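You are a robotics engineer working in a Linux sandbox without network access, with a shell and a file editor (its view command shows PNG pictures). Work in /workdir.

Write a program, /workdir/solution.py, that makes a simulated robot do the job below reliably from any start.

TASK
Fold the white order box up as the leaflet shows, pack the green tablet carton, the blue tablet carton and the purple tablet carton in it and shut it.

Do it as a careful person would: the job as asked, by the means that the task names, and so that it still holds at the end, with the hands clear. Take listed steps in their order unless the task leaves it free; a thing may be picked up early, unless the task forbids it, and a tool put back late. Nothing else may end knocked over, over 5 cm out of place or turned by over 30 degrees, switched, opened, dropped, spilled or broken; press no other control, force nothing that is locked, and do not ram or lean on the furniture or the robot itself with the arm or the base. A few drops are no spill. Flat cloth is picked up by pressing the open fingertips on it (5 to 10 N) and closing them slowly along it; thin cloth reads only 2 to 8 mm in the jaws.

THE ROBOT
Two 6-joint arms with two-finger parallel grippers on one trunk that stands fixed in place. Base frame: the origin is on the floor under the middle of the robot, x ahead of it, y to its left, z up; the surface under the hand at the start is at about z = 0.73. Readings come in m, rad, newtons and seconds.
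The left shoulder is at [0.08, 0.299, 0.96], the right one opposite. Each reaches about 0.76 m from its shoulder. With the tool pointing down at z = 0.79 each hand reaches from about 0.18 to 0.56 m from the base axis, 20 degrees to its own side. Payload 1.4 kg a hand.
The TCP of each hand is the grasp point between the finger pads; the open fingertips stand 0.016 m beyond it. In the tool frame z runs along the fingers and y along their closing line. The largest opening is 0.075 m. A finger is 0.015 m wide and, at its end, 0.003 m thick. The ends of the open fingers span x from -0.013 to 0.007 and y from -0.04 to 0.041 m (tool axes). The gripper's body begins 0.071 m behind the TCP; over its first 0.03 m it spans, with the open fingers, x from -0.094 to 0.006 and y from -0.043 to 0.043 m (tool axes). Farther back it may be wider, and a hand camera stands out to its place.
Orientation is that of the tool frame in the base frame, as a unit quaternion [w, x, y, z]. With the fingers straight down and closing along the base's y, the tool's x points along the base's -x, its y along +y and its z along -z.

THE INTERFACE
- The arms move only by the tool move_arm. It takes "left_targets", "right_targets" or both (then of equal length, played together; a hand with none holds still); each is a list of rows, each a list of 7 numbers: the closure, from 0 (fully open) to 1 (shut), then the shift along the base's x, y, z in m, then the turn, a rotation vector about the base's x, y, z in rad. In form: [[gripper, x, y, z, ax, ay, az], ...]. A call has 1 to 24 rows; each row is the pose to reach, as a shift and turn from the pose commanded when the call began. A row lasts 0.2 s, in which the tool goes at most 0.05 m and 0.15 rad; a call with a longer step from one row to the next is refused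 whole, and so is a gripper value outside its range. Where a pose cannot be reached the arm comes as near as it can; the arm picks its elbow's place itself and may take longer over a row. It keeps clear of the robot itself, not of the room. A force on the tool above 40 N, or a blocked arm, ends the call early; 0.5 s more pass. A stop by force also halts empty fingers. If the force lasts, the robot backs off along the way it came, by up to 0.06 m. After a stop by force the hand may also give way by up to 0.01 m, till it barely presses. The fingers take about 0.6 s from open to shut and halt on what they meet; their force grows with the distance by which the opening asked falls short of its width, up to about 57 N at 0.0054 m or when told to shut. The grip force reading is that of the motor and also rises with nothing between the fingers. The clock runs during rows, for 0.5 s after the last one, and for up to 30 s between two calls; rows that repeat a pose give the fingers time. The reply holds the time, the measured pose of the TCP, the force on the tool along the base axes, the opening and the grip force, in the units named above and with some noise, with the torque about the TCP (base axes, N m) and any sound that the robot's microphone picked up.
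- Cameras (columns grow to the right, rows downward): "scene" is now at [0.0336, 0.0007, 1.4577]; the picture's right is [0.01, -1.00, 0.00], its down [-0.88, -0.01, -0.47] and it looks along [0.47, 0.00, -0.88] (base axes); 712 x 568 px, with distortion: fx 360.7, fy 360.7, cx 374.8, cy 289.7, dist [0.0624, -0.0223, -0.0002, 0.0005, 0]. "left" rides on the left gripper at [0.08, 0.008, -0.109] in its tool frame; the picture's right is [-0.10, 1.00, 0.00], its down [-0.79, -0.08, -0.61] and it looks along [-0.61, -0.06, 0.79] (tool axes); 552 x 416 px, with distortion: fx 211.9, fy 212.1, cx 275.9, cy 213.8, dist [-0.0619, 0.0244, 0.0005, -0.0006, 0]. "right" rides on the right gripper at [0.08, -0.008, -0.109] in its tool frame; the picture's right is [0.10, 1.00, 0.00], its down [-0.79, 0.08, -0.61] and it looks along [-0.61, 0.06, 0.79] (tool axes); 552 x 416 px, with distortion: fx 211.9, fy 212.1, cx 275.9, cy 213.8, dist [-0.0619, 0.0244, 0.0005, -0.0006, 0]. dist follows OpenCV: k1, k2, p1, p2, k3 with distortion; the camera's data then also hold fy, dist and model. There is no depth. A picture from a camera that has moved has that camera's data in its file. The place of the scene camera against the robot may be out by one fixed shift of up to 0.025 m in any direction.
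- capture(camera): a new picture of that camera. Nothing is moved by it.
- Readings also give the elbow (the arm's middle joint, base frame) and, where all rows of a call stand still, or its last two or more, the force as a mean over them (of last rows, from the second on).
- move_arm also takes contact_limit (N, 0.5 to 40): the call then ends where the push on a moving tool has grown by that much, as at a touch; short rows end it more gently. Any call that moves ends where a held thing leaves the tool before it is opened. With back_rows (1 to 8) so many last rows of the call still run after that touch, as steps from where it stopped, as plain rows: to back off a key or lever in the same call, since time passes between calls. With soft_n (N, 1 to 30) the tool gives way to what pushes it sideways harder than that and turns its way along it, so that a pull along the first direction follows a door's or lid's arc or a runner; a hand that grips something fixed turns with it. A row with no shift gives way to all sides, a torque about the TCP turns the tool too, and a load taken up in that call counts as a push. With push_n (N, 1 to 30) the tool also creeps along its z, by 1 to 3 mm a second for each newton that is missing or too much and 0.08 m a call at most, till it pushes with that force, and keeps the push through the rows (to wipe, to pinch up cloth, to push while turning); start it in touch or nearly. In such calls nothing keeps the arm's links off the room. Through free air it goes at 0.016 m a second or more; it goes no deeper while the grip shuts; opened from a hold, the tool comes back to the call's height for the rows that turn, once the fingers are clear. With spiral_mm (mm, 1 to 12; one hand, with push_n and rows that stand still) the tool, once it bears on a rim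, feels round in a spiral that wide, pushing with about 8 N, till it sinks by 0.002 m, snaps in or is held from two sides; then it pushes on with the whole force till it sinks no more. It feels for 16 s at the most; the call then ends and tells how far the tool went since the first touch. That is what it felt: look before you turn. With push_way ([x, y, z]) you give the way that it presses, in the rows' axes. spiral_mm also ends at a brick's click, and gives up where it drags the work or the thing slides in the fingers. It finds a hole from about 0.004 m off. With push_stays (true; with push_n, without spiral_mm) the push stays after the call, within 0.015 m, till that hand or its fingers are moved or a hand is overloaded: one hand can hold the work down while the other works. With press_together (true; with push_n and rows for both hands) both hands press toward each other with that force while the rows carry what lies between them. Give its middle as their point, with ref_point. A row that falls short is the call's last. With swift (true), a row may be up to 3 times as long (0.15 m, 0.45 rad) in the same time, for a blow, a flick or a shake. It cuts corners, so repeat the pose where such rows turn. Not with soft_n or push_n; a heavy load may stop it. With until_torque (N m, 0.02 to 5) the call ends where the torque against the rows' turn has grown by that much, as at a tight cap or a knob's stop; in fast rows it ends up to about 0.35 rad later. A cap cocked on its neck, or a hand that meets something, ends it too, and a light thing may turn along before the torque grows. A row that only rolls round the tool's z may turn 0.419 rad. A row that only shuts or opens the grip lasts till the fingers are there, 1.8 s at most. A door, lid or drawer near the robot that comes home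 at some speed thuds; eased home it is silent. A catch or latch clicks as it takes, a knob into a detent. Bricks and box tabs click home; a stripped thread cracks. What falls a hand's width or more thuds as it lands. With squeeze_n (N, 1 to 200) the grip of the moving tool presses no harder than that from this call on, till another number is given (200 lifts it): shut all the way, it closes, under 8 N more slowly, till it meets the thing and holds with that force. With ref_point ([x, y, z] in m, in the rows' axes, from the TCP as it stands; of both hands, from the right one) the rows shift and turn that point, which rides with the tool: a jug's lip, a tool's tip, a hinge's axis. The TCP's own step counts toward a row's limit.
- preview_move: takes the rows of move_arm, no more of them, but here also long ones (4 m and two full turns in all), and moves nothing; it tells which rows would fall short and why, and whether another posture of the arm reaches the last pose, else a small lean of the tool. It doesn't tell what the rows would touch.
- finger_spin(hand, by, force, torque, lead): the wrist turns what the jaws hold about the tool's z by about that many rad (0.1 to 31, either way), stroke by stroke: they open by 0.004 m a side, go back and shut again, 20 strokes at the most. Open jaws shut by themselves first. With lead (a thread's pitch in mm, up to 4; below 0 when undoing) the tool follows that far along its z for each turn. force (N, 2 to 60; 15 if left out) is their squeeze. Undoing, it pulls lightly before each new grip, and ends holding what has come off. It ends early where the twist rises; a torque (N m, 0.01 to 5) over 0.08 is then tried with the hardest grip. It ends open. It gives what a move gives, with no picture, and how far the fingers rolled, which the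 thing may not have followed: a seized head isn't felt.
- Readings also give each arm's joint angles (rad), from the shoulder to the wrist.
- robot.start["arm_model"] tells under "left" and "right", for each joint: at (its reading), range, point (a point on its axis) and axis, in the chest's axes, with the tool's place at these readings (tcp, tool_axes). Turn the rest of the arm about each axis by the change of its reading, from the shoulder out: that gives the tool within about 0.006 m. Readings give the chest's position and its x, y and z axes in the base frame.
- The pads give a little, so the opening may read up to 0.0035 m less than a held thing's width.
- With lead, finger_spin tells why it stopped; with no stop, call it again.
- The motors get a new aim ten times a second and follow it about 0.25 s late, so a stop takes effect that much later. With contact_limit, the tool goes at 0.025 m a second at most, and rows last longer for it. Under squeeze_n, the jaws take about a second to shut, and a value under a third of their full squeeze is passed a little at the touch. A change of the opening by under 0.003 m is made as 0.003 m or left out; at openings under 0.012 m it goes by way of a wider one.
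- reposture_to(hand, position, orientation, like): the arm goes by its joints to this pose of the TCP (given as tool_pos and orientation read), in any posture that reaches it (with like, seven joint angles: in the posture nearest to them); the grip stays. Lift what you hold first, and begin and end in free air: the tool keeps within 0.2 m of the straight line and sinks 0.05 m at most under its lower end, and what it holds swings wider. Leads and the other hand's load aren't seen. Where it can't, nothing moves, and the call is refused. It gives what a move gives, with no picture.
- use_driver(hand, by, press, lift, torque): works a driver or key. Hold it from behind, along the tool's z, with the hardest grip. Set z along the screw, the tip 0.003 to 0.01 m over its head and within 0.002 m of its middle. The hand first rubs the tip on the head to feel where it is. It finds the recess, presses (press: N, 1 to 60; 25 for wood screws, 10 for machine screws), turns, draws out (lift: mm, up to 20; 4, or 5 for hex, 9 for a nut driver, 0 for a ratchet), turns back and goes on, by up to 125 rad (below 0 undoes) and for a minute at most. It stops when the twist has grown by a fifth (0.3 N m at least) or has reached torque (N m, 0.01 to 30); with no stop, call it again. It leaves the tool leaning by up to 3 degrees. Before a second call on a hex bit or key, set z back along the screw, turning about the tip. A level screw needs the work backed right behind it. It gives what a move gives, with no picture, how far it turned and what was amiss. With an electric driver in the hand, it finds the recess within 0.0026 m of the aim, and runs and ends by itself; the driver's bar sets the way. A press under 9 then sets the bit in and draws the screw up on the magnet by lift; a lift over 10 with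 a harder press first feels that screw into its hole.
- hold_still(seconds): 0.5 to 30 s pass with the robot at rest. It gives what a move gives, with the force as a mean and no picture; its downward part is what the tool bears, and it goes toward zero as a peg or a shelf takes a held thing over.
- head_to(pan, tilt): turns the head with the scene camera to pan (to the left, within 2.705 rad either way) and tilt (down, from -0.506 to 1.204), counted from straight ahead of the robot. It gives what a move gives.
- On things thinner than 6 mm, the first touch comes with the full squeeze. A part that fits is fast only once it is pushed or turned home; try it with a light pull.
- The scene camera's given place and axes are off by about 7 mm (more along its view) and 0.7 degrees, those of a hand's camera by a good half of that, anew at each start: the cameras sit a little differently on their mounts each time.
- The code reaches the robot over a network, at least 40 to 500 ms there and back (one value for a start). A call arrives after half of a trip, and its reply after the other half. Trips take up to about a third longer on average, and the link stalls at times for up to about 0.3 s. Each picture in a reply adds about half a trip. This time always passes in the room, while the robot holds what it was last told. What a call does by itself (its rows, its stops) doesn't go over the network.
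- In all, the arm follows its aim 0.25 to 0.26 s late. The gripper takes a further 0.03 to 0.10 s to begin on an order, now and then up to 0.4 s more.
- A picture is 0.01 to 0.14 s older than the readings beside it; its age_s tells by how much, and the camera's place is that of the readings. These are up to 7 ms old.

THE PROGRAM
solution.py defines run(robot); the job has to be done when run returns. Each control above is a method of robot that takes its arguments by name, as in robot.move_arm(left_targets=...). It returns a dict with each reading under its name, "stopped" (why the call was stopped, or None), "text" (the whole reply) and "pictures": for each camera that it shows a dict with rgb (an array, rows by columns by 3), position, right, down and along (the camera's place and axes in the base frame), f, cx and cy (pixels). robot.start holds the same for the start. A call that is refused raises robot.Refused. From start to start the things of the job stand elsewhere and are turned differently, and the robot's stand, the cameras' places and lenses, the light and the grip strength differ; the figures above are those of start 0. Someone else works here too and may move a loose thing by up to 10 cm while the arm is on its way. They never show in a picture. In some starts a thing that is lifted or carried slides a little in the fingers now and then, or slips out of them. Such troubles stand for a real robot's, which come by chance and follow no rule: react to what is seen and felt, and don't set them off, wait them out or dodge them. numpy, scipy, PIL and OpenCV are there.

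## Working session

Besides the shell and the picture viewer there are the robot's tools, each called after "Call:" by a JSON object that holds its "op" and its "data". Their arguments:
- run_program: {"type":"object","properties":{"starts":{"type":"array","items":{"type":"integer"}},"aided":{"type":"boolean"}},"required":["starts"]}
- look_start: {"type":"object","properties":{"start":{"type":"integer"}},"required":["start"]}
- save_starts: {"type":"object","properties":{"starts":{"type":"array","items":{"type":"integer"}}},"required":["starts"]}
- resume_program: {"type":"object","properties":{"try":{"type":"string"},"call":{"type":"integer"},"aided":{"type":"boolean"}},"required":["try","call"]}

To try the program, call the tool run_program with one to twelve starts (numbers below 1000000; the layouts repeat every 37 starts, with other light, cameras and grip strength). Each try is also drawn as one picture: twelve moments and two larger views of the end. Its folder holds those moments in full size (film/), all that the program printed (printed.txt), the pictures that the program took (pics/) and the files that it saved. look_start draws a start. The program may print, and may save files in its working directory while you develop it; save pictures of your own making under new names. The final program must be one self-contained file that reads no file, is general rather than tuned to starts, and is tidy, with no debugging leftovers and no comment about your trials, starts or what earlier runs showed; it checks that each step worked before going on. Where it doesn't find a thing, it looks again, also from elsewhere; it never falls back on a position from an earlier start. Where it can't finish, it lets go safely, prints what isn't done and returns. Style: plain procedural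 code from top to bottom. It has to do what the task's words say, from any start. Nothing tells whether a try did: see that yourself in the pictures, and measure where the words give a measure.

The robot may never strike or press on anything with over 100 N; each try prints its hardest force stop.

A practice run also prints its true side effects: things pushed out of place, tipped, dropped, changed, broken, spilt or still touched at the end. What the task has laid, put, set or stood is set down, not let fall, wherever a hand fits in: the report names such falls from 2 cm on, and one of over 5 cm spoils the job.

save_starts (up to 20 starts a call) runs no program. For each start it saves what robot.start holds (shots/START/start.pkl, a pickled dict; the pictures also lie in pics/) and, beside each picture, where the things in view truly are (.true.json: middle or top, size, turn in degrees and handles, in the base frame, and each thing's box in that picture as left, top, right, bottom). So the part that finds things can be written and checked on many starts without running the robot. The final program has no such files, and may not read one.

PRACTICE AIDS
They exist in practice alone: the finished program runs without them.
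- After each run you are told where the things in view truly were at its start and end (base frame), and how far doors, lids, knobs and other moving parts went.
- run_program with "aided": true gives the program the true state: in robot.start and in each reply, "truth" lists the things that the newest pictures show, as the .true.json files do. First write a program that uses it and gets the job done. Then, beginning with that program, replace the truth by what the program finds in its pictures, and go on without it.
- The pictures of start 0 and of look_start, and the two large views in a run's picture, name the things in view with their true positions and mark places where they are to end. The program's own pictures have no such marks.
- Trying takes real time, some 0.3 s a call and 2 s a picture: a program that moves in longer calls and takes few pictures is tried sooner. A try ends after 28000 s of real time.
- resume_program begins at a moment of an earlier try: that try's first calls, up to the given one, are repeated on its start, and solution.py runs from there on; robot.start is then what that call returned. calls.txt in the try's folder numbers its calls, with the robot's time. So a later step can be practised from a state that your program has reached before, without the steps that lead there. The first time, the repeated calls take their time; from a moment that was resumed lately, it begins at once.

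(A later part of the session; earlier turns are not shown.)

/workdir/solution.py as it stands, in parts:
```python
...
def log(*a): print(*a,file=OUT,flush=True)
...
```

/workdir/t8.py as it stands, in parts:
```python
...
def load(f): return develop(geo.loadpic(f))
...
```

```bash
cd /workdir; cat tk.py lg.sh x1.py
```

```text
import pickle,numpy as np,sys,glob
L=pickle.load(open(glob.glob('runs/'+sys.argv[1])[0]+'/log.pkl','rb')); h=sys.argv[2]
for a in sys.argv[3:]:
  a,b=map(int,a.split('-'))
  for r in L:
    if r['what']=='move_arm' and a<=r['call']<=b: print(r['call'],'Fz',round(r[h+'_contact_force'][2]),'G',round(r[h+'_grasp_force']),'w',round(r[h+'_grip_width']*1000),'z',round(r[h+'_tool_pos'][2]*1000-746),*[r['tr'][k] for k in('front wall','wall top','inner wall')],'S',*[r['tr'][k] for k in('right side','left side')],'E',*[r['tr'][k] for k in('right front ear','left front ear')])
#!/bin/bash
# lg.sh run from_mark to_mark [exclude regex] [maxchars]
for d in runs/$1*; do echo "## $d"; awk -v a="$2" -v b="$3" 'BEGIN{on=(a<0)} {if(on)print} /^== MARK/{if($3==a)on=1; if($3==b)on=0}' $d/log.txt | grep -Ev "${4:-zzzz}" | cut -c1-130 | sed 's/ side//; s/^ *//; s/stopped in row//; s/the force on the tool passed its limit.*/FORCE/; s/the held thing left the tool/LEFT/; s/; the comman.*//; s/  */ /g; s/\. / /g; s/\.\]/]/g; s/\[ /[/g; s/-0 /0 /g; s/^look/L/; s/q0\./q/; s/tight travel/TT/; s/'"'"'//g; s/ $//' | tr '\n' '|' | head -c ${5:-4000}; echo; done


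import random
def test_pinch(hand,name,facing,P):
    width=FLAPS[name][2]; frame=flap_frame(S.mean[BOX],name,facing)
    def st(r,*a,**k):
        w=straddle(frame,r,*a,**k); T=about(np.cross(UP,frame.along),P['lean']); tip=w.p+w.R@TIP
        lever=w.R@TIP; f=w.load[:3]; arm=np.cross(T@lever-lever,f)
        return changed(w,p=tip-T@lever,R=T@w.R,load=np.r_[f,w.load[3:]+arm])
    inner=-min(69-width,width+9,P['inner']); level=-2.5
    go(hand,st(inner,11,level,width-inner+6,-1),free=True,squeeze_n=200); settle(hand)
    J=min(width-inner+6,OPEN)
    go(hand,st(inner,3,level,J,-1),st(inner,3,level,J,-1,(0,-PRESS),0.1),step=0.005)
    inner,height=fingertip(hand,frame,-1); force=(P['ff'],-PRESS)
    level=np.degrees(np.arcsin(pose(hand)[1][:,2]@frame.out))-0.3
    m=P['mode']; sq=99 if m[0]=='B' else 7 if m=='A' else 4
    path=[st(inner,height,level,width-inner,-1,force,P['bears'],sq)]*(2 if m[0]=='B' else 4)
    n=2 if m=='A' else 4; extra=0.6 if m=='A' else 2.4 if m=='C' else 0
    for i in range(1,n+1):
        reach=-inner-extra*(i-(m=='A')); th=21*i/n
        tilt=np.degrees(np.arctan2(width*sind(th)-3,reach+width*cosd(th)))+(level+2.5)*(1-i/n)
        path.append(st(-reach,height,tilt,np.hypot(width*sind(th)-3,reach+width*cosd(th)),-1,force,-1,sq))
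    go(hand,*path,swing=.14,squeeze_n=int(m[1:]) if m[0]=='B' else 22)
    res=dict(P,name=name,hand=hand,facing=facing,peak=tr(name),inn=round(inner),h=round(height,1),level=round(level,1),slid=round(width-inner-opening(hand),1),G=S.reply[hand+'_grasp_force'],F=S.reply[hand+'_contact_force'][2])
    go(hand,*[st(inner,height,tilt,w,-1,(0,-PRESS)) for w in np.linspace(opening(hand),J,3)[1:]],st(inner,height,3,J,-1),st(inner,25,3,J,-1),squeeze_n=200)
    res['rest']=tr(name); return res
def experiment():
    for _ in range(3):
        try: bring(flap_ways('right side','left side')); break
        except Moved: pass
    for k in range(99):
        ways=[w for w in flap_ways(*FLAPS) if way_ease(w,S.mean[None,:3])[0]>.15 and tr(w.job)<6]
        if not ways:
            try: bring([w for w in flap_ways(*FLAPS) if tr(w.job)<6])
            except Moved: pass
            continue
        hand,name,facing=random.choice(ways).arguments
        try:
            rest(other(hand)); approach(hand,over_flap(S.mean[BOX],name,facing))
            for _ in range(6):
                P=dict(inner=random.choice((18,99)),mode=random.choice(('A','B12','B16','B22','C')),lean=random.choice((-6,0,5)),ff=random.choice((0,-4,-7)),bears=random.choice((-.5,.1)))
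                b=np.array(TRUTH['box']['centre'][:2]); r=test_pinch(hand,name,facing,P)
                go(hand,over_flap(S.mean[BOX],name,facing),free=True); loosen(.006,2); see_box(hand)
                r['moved']=round(np.linalg.norm(TRUTH['box']['centre'][:2]-b)*1000); LOG.append(dict(what='x',r=r))
                if tr(name)>=6 or ease(flap_outline(hand,name,facing),S.mean[:3])<.12: break
        except Moved: pass
        except Halted: let_go_of_all()
_st=stages
def stages(): return _st()[:2]+[experiment]
```

```bash
cd /workdir; for s in 2 3 5 13; do grep "MARK 4" runs/063_start$s/log.txt; ./lg.sh 063_start$s 4 5 "look|way|plan" 900; done; grep -h "closed" runs/063_start*/log.txt | tr -s ' ' | tr '\n' '|'; sed -n 1,75p c2.py
```

```text
== MARK 4 call 274 t 489 [   0.45    0.12 -180.4 ] Rs80 Ls80 Rfe82 Lfe89 Rbe81 Lbe89 wt82 iw3
## runs/063_start2
grip 2.1|0 [0 1 3] 2 16/66/-2 S80/80 E82/89|1 [0 -1 -2] 2 48/49/-3 S80/80 E82/89|2 [0 -2 1] 2 70/39/-4 S79/80 E84/89|0 [3 0 1] 44 32/65/0 S79/80 E83/89|1 [0 -2 -0] 44 34/84/2 S79/80 E83/89|2 [-1 -2 -2] 45 43/93/3 S79/80 E83/89|3 [-1 2 0] 45 54/88/3 S79/80 E83/89|4 [0 2 1] 45 74/78/3 S79/80 E91/89|5 [1 0 0] 45 82/77/3 S80/81 E101/100|6 [1 0 -1] 42 92/79/5 S86/86 E116/114|7 [2 3 -5] 42 92/79/8 S86/86 E116/114|8 [1 -2 -1] 42 92/81/7 S87/87 E116/115|9 [1 -1 -1] 42 88/83/4 S86/86 E110/109|10 [2 -1 4] 42 91/90/5 S91/91 E113/113|11 [2 2 -6] 37 91/91/7 S92/92 E112/112|12 [2 -2 -16] 33 91/89/10 S92/92 E112/112|13 [2 0 -26] 32 91/88/11 S92/92 E111/111|14 [1 4 -30] 37 91/88/13 S92/92 E111/111|squeezed 0.0 clicks 0 58/88/3 S81/80 E83/90|0 [-2 -1 0] 45 52/82/4 S80/80 E83/89|1 [2 -1 -2] 45 52/82/4 S80/80 E83/89|2 [0 -1 -2] 45 52/82/4 S80/80 E83/89|3 [-2 -2 -1] 45 67/82/4 S80/80 E84/89|4 [-2 1 1] 45 79
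== MARK 4 call 289 t 590 [ 0.34 -0.13 52.02] Rs74 Ls79 Rfe83 Lfe87 Rbe88 Lbe89 wt47 iw11
## runs/063_start3
leg right left 1 [0.36 -0.01 7.02]|grip 2.2|grip 2.2|0 [-1 -1 7] 2 14/56/11 S74/80 E83/87|1 [0 -6 -2] 2 54/34/4 S74/80 E83/87|2 [0 -4 1] 2 71/30/3 S74/80 E83/87|0 [0 0 3] 45 32/47/11 S74/80 E83/87|1 [1 0 3] 45 47/53/11 S74/80 E83/87|2 [0 -3 0] 45 65/60/12 S74/80 E83/87|3 [0 -3 -4] 45 68/61/14 S74/80 E83/87|4 [0 2 -3] 45 73/56/14 S74/80 E84/87|5 [-1 -4 1] 45 92/57/15 S78/81 E110/100|6 [-1 2 -3] 42 92/59/23 S80/82 E113/101|7 [-1 4 -5] 42 92/60/31 S83/83 E114/101|8 [-1 1 -1] 42 92/64/26 S84/84 E114/101|9 [-3 -3 -2] 42 91/64/18 S82/83 E111/100|10 [-2 -2 -1] 42 91/64/24 S83/84 E111/100|11 [-1 -1 -4] 38 91/69/35 S90/86 E112/99|!! 343 follow 3 (right hand): LEFT|12 [-2 -5 -10] 32 91/75/38 S92/87 E106/95|13 [-3 -2 -18] 35 91/74/44 S92/87 E105/96|14 [-2 -1 3] 38 88/96/44 S90/90 E89/89|squeezed 8.6 clicks 0 90/70/108 S88/88 E90/90|pressed clicks 0 52/48/58 S75/80 E85/86|0 [-1 0 0] 45 52/48/57 S74/
== MARK 4 call 297 t 554 [ 0.36 -0.07 52.83] Rs74 Ls81 Rfe86 Lfe89 Rbe83 Lbe85 wt79
## runs/063_start5
leg right right 1 [0.36 0.01 172.83]|grip 2.0|grip 2.0|0 [4 2 3] 2 16/67/-2 S74/81 E86/89|1 [5 -1 -2] 2 49/49/-4 S74/81 E86/89|2 [5 -2 -2] 2 69/42/-6 S74/81 E86/89|0 [3 0 -0] 45 31/63/-1 S74/81 E86/89|1 [2 -1 -2] 45 33/81/1 S74/81 E86/89|2 [-2 -2 1] 45 41/96/2 S74/81 E86/89|3 [-1 1 2] 45 55/87/2 S74/81 E86/89|4 [-1 2 2] 45 74/76/1 S74/81 E96/89|5 [0 -1 2] 45 86/75/1 S77/82 E112/101|6 [2 1 -2] 42 92/76/5 S82/85 E123/110|7 [2 3 -5] 42 92/80/7 S86/87 E126/110|8 [1 -1 1] 42 90/87/4 S88/88 E125/109|9 [1 -1 1] 43 86/87/3 S86/87 E118/103|10 [1 0 1] 42 89/88/3 S88/88 E122/106|11 [2 2 -7] 38 89/92/4 S92/90 E124/106|12 [3 -1 -18] 35 89/90/6 S92/90 E123/106|13 [2 1 -29] 35 89/90/7 S92/90 E123/106|14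 [0 4 -32] 38 90/89/8 S92/90 E123/106|squeezed 0.0 clicks 0 61/91/2 S77/82 E91/88|0 [2 0 2] 45 51/80/1 S74/81 E89/89|1 [1 -1 -2] 45 51/80/1 S74/81 E89/89|2 [-2 -1 0] 45 54/81/2 S74/81 E89/89|3 [-2 -1 -0]
== MARK 4 call 444 t 754 [ 0.33  0.2  84.63] Rs82 Ls73 Rfe88 Lfe85 Rbe87 Lbe87 wt39 iw50
## runs/063_start13
leg left left -1 [0.37 -0.02 -5.37]|grip 2.2|grip 2.2|0 [-5 2 3] 2 15/32/34 S82/74 E88/85|1 [-5 0 -5] 2 43/28/21 S82/74 E88/85|2 [-4 -5 -4] 2 70/26/8 S82/74 E88/85|0 [-2 1 -1] 45 29/34/29 S82/74 E88/85|1 [-1 -2 -2] 45 35/42/38 S82/74 E88/85|2 [-1 -2 -2] 45 49/48/42 S82/74 E88/85|3 [1 -2 -3] 45 56/47/43 S82/74 E88/85|4 [0 -1 -1] 45 74/41/37 S82/74 E88/85|5 [0 -3 -1] 45 86/40/40 S82/75 E89/98|6 [0 -3 -1] 42 94/38/50 S81/79 E122/110|7 [0 -1 -5] 42 94/39/51 S81/80 E122/111|8 [-1 -3 -1] 42 93/40/51 S81/80 E116/111|9 [-1 -2 0] 42 90/44/50 S81/80 E94/106|10 [-1 -3 1] 42 92/44/50 S81/81 E100/109|!! 491 follow 3 (right hand): LEFT|11 [0 -1 -7] 38 92/43/59 S82/84 E101/109|!! 494 follow 3 (right hand): LEFT|12 [-1 -4 14] 32 88/72/74 S87/87 E90/90|13 [-1 -2 7] 35 87/71/74 S87/87 E89/89|14 [0 2 0] 38 87/71/74 S87/87 E89/89|squeezed 22.3 clicks 0 69/46/57 S82/79 E89/84|0 [-1 0 3] 45 52/40/50 S82/74 E8
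 closed Ls=11 17 19| closed Ls=10 16 18| closed Ls=125 25 25| closed Rs=138 20 20| closed hem=116 14 15| closed hem=159 19 17| closed Ls=136 20 18| closed Rs=135 23 22| closed hem=150 17 17| closed Lw=157 20 21| closed fl=101 40 40| closed Rw=152 27 27| closed Ls=134 19 20| closed Rs=125 20 20| closed hem=109 15 16| closed Rs=134 16 18| closed Ls=136 18 18| closed hem=144 14 14|# ---------------------------------------------------------------- the box's shape

def mirrored(outline):
    return [(-x, y) for x, y in outline[::-1]]


def symmetric(half):
    return half + mirrored(half)


CARD = 0.003
SIDE = [(86.5, -53.3), (127.2, -53.3), (127.2, 53.3), (86.5, 53.3)]
FRONT_EAR = [(88.7, -53.3), (88.7, -105.5), (115, -105.5), (125, -86), (125, -53.3)]
BACK_EAR = [(125.2, 53.3), (125.2, 79), (115, 99.3), (88.9, 99.3), (88.9, 53.3)]
WING = [(82, 101), (88, 102.7), (94, 106.3), (101, 113.7), (108.5, 125), (115, 139), (115, 179.3), (82, 192.3)]
SLOT = [(29.4, -52), (29.4, -48), (65, -48), (65, -52)]
SLOTS = [SLOT, mirrored(SLOT)]
# Each panel on the flat blank (mm; x to the box's right, y toward the lid):
# what it hangs on, a point of its crease, the way from the crease into it, and its outline.
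PANELS = {
    'floor': (None, (0, 0), (0, 1), symmetric([(86.5, -56.5), (86.5, 56.5)])),
    'right side': ('floor', (86.5, 0), (1, 0), SIDE),
    'left side': ('floor', (-86.5, 0), (-1, 0), mirrored(SIDE)),
    'right front ear': ('right side', (107, -53.3), (0, -1), FRONT_EAR),
    'left front ear': ('left side', (-107, -53.3), (0, -1), mirrored(FRONT_EAR)),
    'right back ear': ('right side', (107, 53.3), (0, 1), BACK_EAR),
    'left back ear': ('left side', (-107, 53.3), (0, 1), mirrored(BACK_EAR)),
    'front wall': ('floor', (0, -56.5), (0, -1), symmetric([(86.5, -97.6), (86.5, -56.5)])),
    'wall top': ('front wall', (0, -97.6), (0, -1), symmetric([(83.3, -104.4), (83.3, -97.6)])),
    'inner wall': ('wall top', (0, -104.4), (0, -1), symmetric(
        [(29.5, -142.2), (31, -145.3), (63.5, -145.3), (65, -142.2), (80.5, -142.2), (83.2, -104.4)])),
    'back wall': ('floor', (0, 56.5), (0, 1), symmetric([(86.5, 56.5), (86.5, 96.5), (82, 97.6)])),
    'lid': ('back wall', (0, 97.6), (0, 1), symmetric([(82, 97.6), (82, 199), (76.5, 200.6)])),
    'right lid wing': ('lid', (82, 159), (1, 0), WING),
    'left lid wing': ('lid', (-82, 159), (-1, 0), mirrored(WING)),
    'lid flap': ('lid', (0, 200.6), (0, 1), symmetric([(76.5, 200.6), (65.5, 233.3)])),
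}
NAMES = list(PANELS)

# One Kalman filter holds the box (x, y, turn and the 14 fold angles), the error of the scene camera
# and, for each arm, the lasting and the momentary errors of its joints.
BOX, SCENE = slice(0, 17), slice(17, 23)
ARM = {'left': slice(23, 35), 'right': slice(35, 47)}
FOLD = {name: 2 + i for i, name in enumerate(NAMES) if i}


def angle(name):
    return S.mean[FOLD[name]]


def expect(index, value, spread):
    """Replace what the filter holds at index by a new guess."""
    index = np.arange(len(S.mean))[index].reshape(-1)
    S.mean[index] = value
    S.cov[index, :] = S.cov[:, index] = 0
    S.cov[index, index] = np.square(spread)


def loosen(shift, degrees):
    """The box may have slid by about so much."""
    S.cov[:3, :3] += np.diag([shift, shift, degrees]) ** 2


def apart(first, second):
    """How far two places (x, y, turn) differ, a turn counting as its way at 0.1 m."""
    return np.hypot(np.linalg.norm(first[:2] - second[:2]), 0.1 * np.radians(wrap(first[2] - second[2])))


def on_box(box, x, y, z):
    """The point that lies x, y mm from the middle of the box's floor and z mm over the table."""
    return np.array([box[0], box[1], TABLE]) + about(UP, box[2]) @ np.array([x, y, z]) / 1000


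def panel_frames(box):
    """For each panel, the turn and the shift that take the flat blank to where it is."""
```

```bash
cd /workdir; cat > an1.py <<'E'
import pickle,numpy as np,glob,sys
from scipy.spatial.transform import Rotation as Ro
for d in sorted(glob.glob('runs/'+sys.argv[1]+'*')):
    L=[r for r in pickle.load(open(d+'/log.pkl','rb')) if r['what'] in('move_arm','hold_still')]
    for i,r in enumerate(L):
        if r['what']=='move_arm' and r['args'].get('squeeze_n')==28:
            h='left' if 'left_targets' in r['args'] else 'right'
            j=i
            while not(L[j]['args'].get('squeeze_n')==200): j-=1
            while L[j+1]['args'].get('squeeze_n')!=16: j+=1
            def tips(x):
                R=Ro.from_quat(np.roll(x[h+'_orientation'],-1)).as_matrix(); p=np.array(x[h+'_tool_pos'])+R[:,2]*.016
                return R,p,x[h+'_grip_width']
            R,p,w=tips(r); s=-np.sign(R[2,1]); out=-s*R[:,1]*[1,1,0]; out/=np.linalg.norm(out)
            R0,p0,w0=tips(L[j]); t0=p0+s*R0[:,1]*w0/2
            k=max(('right side','left side','wall top','inner wall','right lid wing','left lid wing','lid flap'),key=lambda n:r['tr'][n]-L[j]['tr'][n])
            o=[]
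            for x in L[j+1:i+2]:
                R,p,w=tips(x); t=p+s*R[:,1]*w/2-t0
                o.append('%d:r%.0f z%.0f t%.0f w%.0f G%.0f'%(x['tr'][k]+(x['tr']['inner wall'] if k=='wall top' else x['tr']['wall top'] if k=='inner wall' else 0),t@out*1000,t[2]*1000,np.degrees(np.arcsin(R[:,2]@out)),w*1000,x[h+'_grasp_force']))
            print(d[-7:],k[:7],' | '.join(o))
E
python3 an1.py 063; grep -h "stroke" runs/063_start[35]/log.txt | head -16 | tr -s ' ' | tr '\n' '|'
```

```text
start13 left si 11:r-5 z3 t31 w36 G0 | 11:r-7 z-1 t32 w29 G0 | 11:r-6 z0 t32 w17 G0 | 11:r-7 z0 t32 w17 G0
start13 left si 10:r-8 z3 t40 w38 G0 | 10:r-8 z2 t41 w28 G0 | 10:r-8 z2 t41 w16 G0 | 10:r-8 z2 t41 w16 G0
start13 left si 101:r-5 z3 t29 w39 G0 | 101:r-5 z3 t29 w39 G0 | 125:r-6 z2 t29 w25 G0 | 125:r-6 z2 t29 w25 G0
start13 right s 109:r-4 z-2 t25 w34 G0 | 115:r-4 z-2 t26 w30 G0 | 138:r-3 z-2 t27 w20 G5 | 139:r-3 z-2 t27 w20 G4
start13 inner w 68:r-0 z1 t37 w38 G6 | 70:r-2 z-1 t38 w37 G14 | 116:r5 z10 t40 w15 G0 | 115:r6 z11 t40 w15 G1
start13 inner w 68:r-0 z1 t37 w38 G6 | 70:r-2 z-1 t38 w37 G14 | 116:r5 z10 t40 w15 G0 | 115:r6 z11 t40 w15 G1 | 116:r-2 z2 t38 w14 G0
start13 inner w 68:r-0 z1 t37 w38 G6 | 70:r-2 z-1 t38 w37 G14 | 116:r5 z10 t40 w15 G0 | 115:r6 z11 t40 w15 G1 | 116:r-2 z2 t38 w14 G0 | 116:r-2 z2 t38 w14 G0
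start13 inner w 118:r-10 z1 t29 w32 G0 | 118:r-10 z1 t29 w32 G0 | 118:r11 z17 t34 w16 G0 | 80:r-30 z36 t30 w41 G0
start13 wall to 114:r-7 z6 t38 w62 G0 | 114:r-7 z6 t38 w62 G0 | 134:r3 z16 t40 w48 G0 | 80:r-42 z35 t36 w73 G0
start13 inner w 113:r-15 z2 t27 w34 G0 | 113:r-15 z2 t27 w34 G0 | 159:r-15 z-2 t27 w19 G15 | 160:r-15 z-2 t28 w19 G14
_start2 left si 101:r2 z2 t29 w38 G0 | 112:r2 z2 t30 w30 G0 | 136:r3 z3 t30 w20 G4 | 136:r2 z2 t30 w19 G3
_start2 right s 101:r2 z-1 t25 w39 G0 | 108:r1 z-1 t27 w35 G0 | 135:r2 z-2 t27 w23 G2 | 135:r2 z-2 t27 w22 G1
_start2 wall to 113:r-0 z1 t27 w32 G0 | 113:r-0 z1 t27 w32 G0 | 150:r2 z1 t28 w17 G1 | 150:r1 z1 t28 w17 G1
_start2 left li 121:r-5 z-4 t26 w39 G0 | 121:r-5 z-4 t26 w39 G0 | 157:r-3 z-4 t26 w20 G0 | 172:r2 z-1 t6 w21 G0
_start2 lid fla 104:r0 z-0 t28 w38 G0 | 110:r-1 z-1 t28 w34 G0 | 101:r-0 z-0 t28 w40 G0 | 56:r4 z0 t10 w74 G0
_start2 right l 109:r-6 z-10 t22 w41 G0 | 109:r-6 z-10 t22 w41 G0 | 150:r5 z-8 t25 w21 G1 | 79:r-13 z48 t27 w46 G0
_start2 right l 114:r-6 z-10 t22 w42 G0 | 114:r-6 z-10 t22 w42 G0 | 152:r4 z-8 t24 w23 G1 | 84:r-12 z45 t27 w48 G0
_start2 right l 112:r-5 z-8 t26 w50 G0 | 112:r-5 z-8 t26 w50 G0 | 152:r-5 z-8 t26 w27 G0 | 171:r1 z-2 t4 w27 G0
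_start3 left si 99:r-3 z1 t29 w38 G0 | 112:r-5 z-1 t30 w29 G0 | 134:r-5 z-1 t30 w19 G0 | 134:r-5 z-1 t30 w19 G0
_start3 right s 96:r1 z1 t26 w37 G0 | 105:r-0 z0 t27 w31 G0 | 125:r0 z0 t27 w20 G0 | 126:r-1 z0 t27 w20 G0
_start3 wall to 72:r4 z4 t34 w38 G4 | 72:r4 z5 t36 w35 G13 | 107:r2 z8 t36 w16 G1 | 109:r-3 z3 t35 w15 G0
_start3 wall to 72:r4 z4 t34 w38 G4 | 72:r4 z5 t36 w35 G13 | 107:r2 z8 t36 w16 G1 | 109:r-3 z3 t35 w15 G0 | 109:r-3 z3 t35 w15 G0
_start5 right s 104:r6 z-14 t31 w34 G0 | 116:r5 z-16 t33 w26 G0 | 134:r6 z-16 t33 w16 G0 | 128:r6 z-16 t33 w18 G0
_start5 left si 104:r2 z11 t37 w37 G0 | 115:r2 z12 t37 w29 G0 | 136:r2 z12 t37 w18 G3 | 137:r1 z12 t37 w18 G2
_start5 wall to 105:r-2 z-5 t29 w36 G0 | 115:r-2 z-5 t30 w28 G0 | 144:r0 z-6 t31 w14 G0 | 144:r0 z-6 t31 w14 G0
 stroke 0 -29 0 Ls=0 lead 25 -17| stroke 2 -28 -1 Ls=25 lead 24 -17| stroke 28 -34 -1 Ls=99 lead 55 -16| stroke 0 -27 -1 Rs=30 lead 23 -17| stroke 33 -34 -1 Rs=96 lead 59 -15| stroke 0 -28 -2 hem=47 lead 24 -13| stroke 18 -29 -2 hem=60 lead 44 -13| stroke 20 -29 -2 hem=63 lead 46 -13| stroke 27 -34 -2 hem=72 lead 55 -16| stroke 0 -29 3 Rs=21 lead 25 -16| stroke 24 -33 2 Rs=104 lead 55 -17| stroke 0 -29 4 Ls=24 lead 25 -16| stroke 27 -32 3 Ls=104 lead 55 -15| stroke 0 -28 -2 hem=53 lead 24 -9| stroke 20 -28 -2 hem=66 lead 44 -11| stroke 28 -32 -2 hem=105 lead 55 -16|
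```

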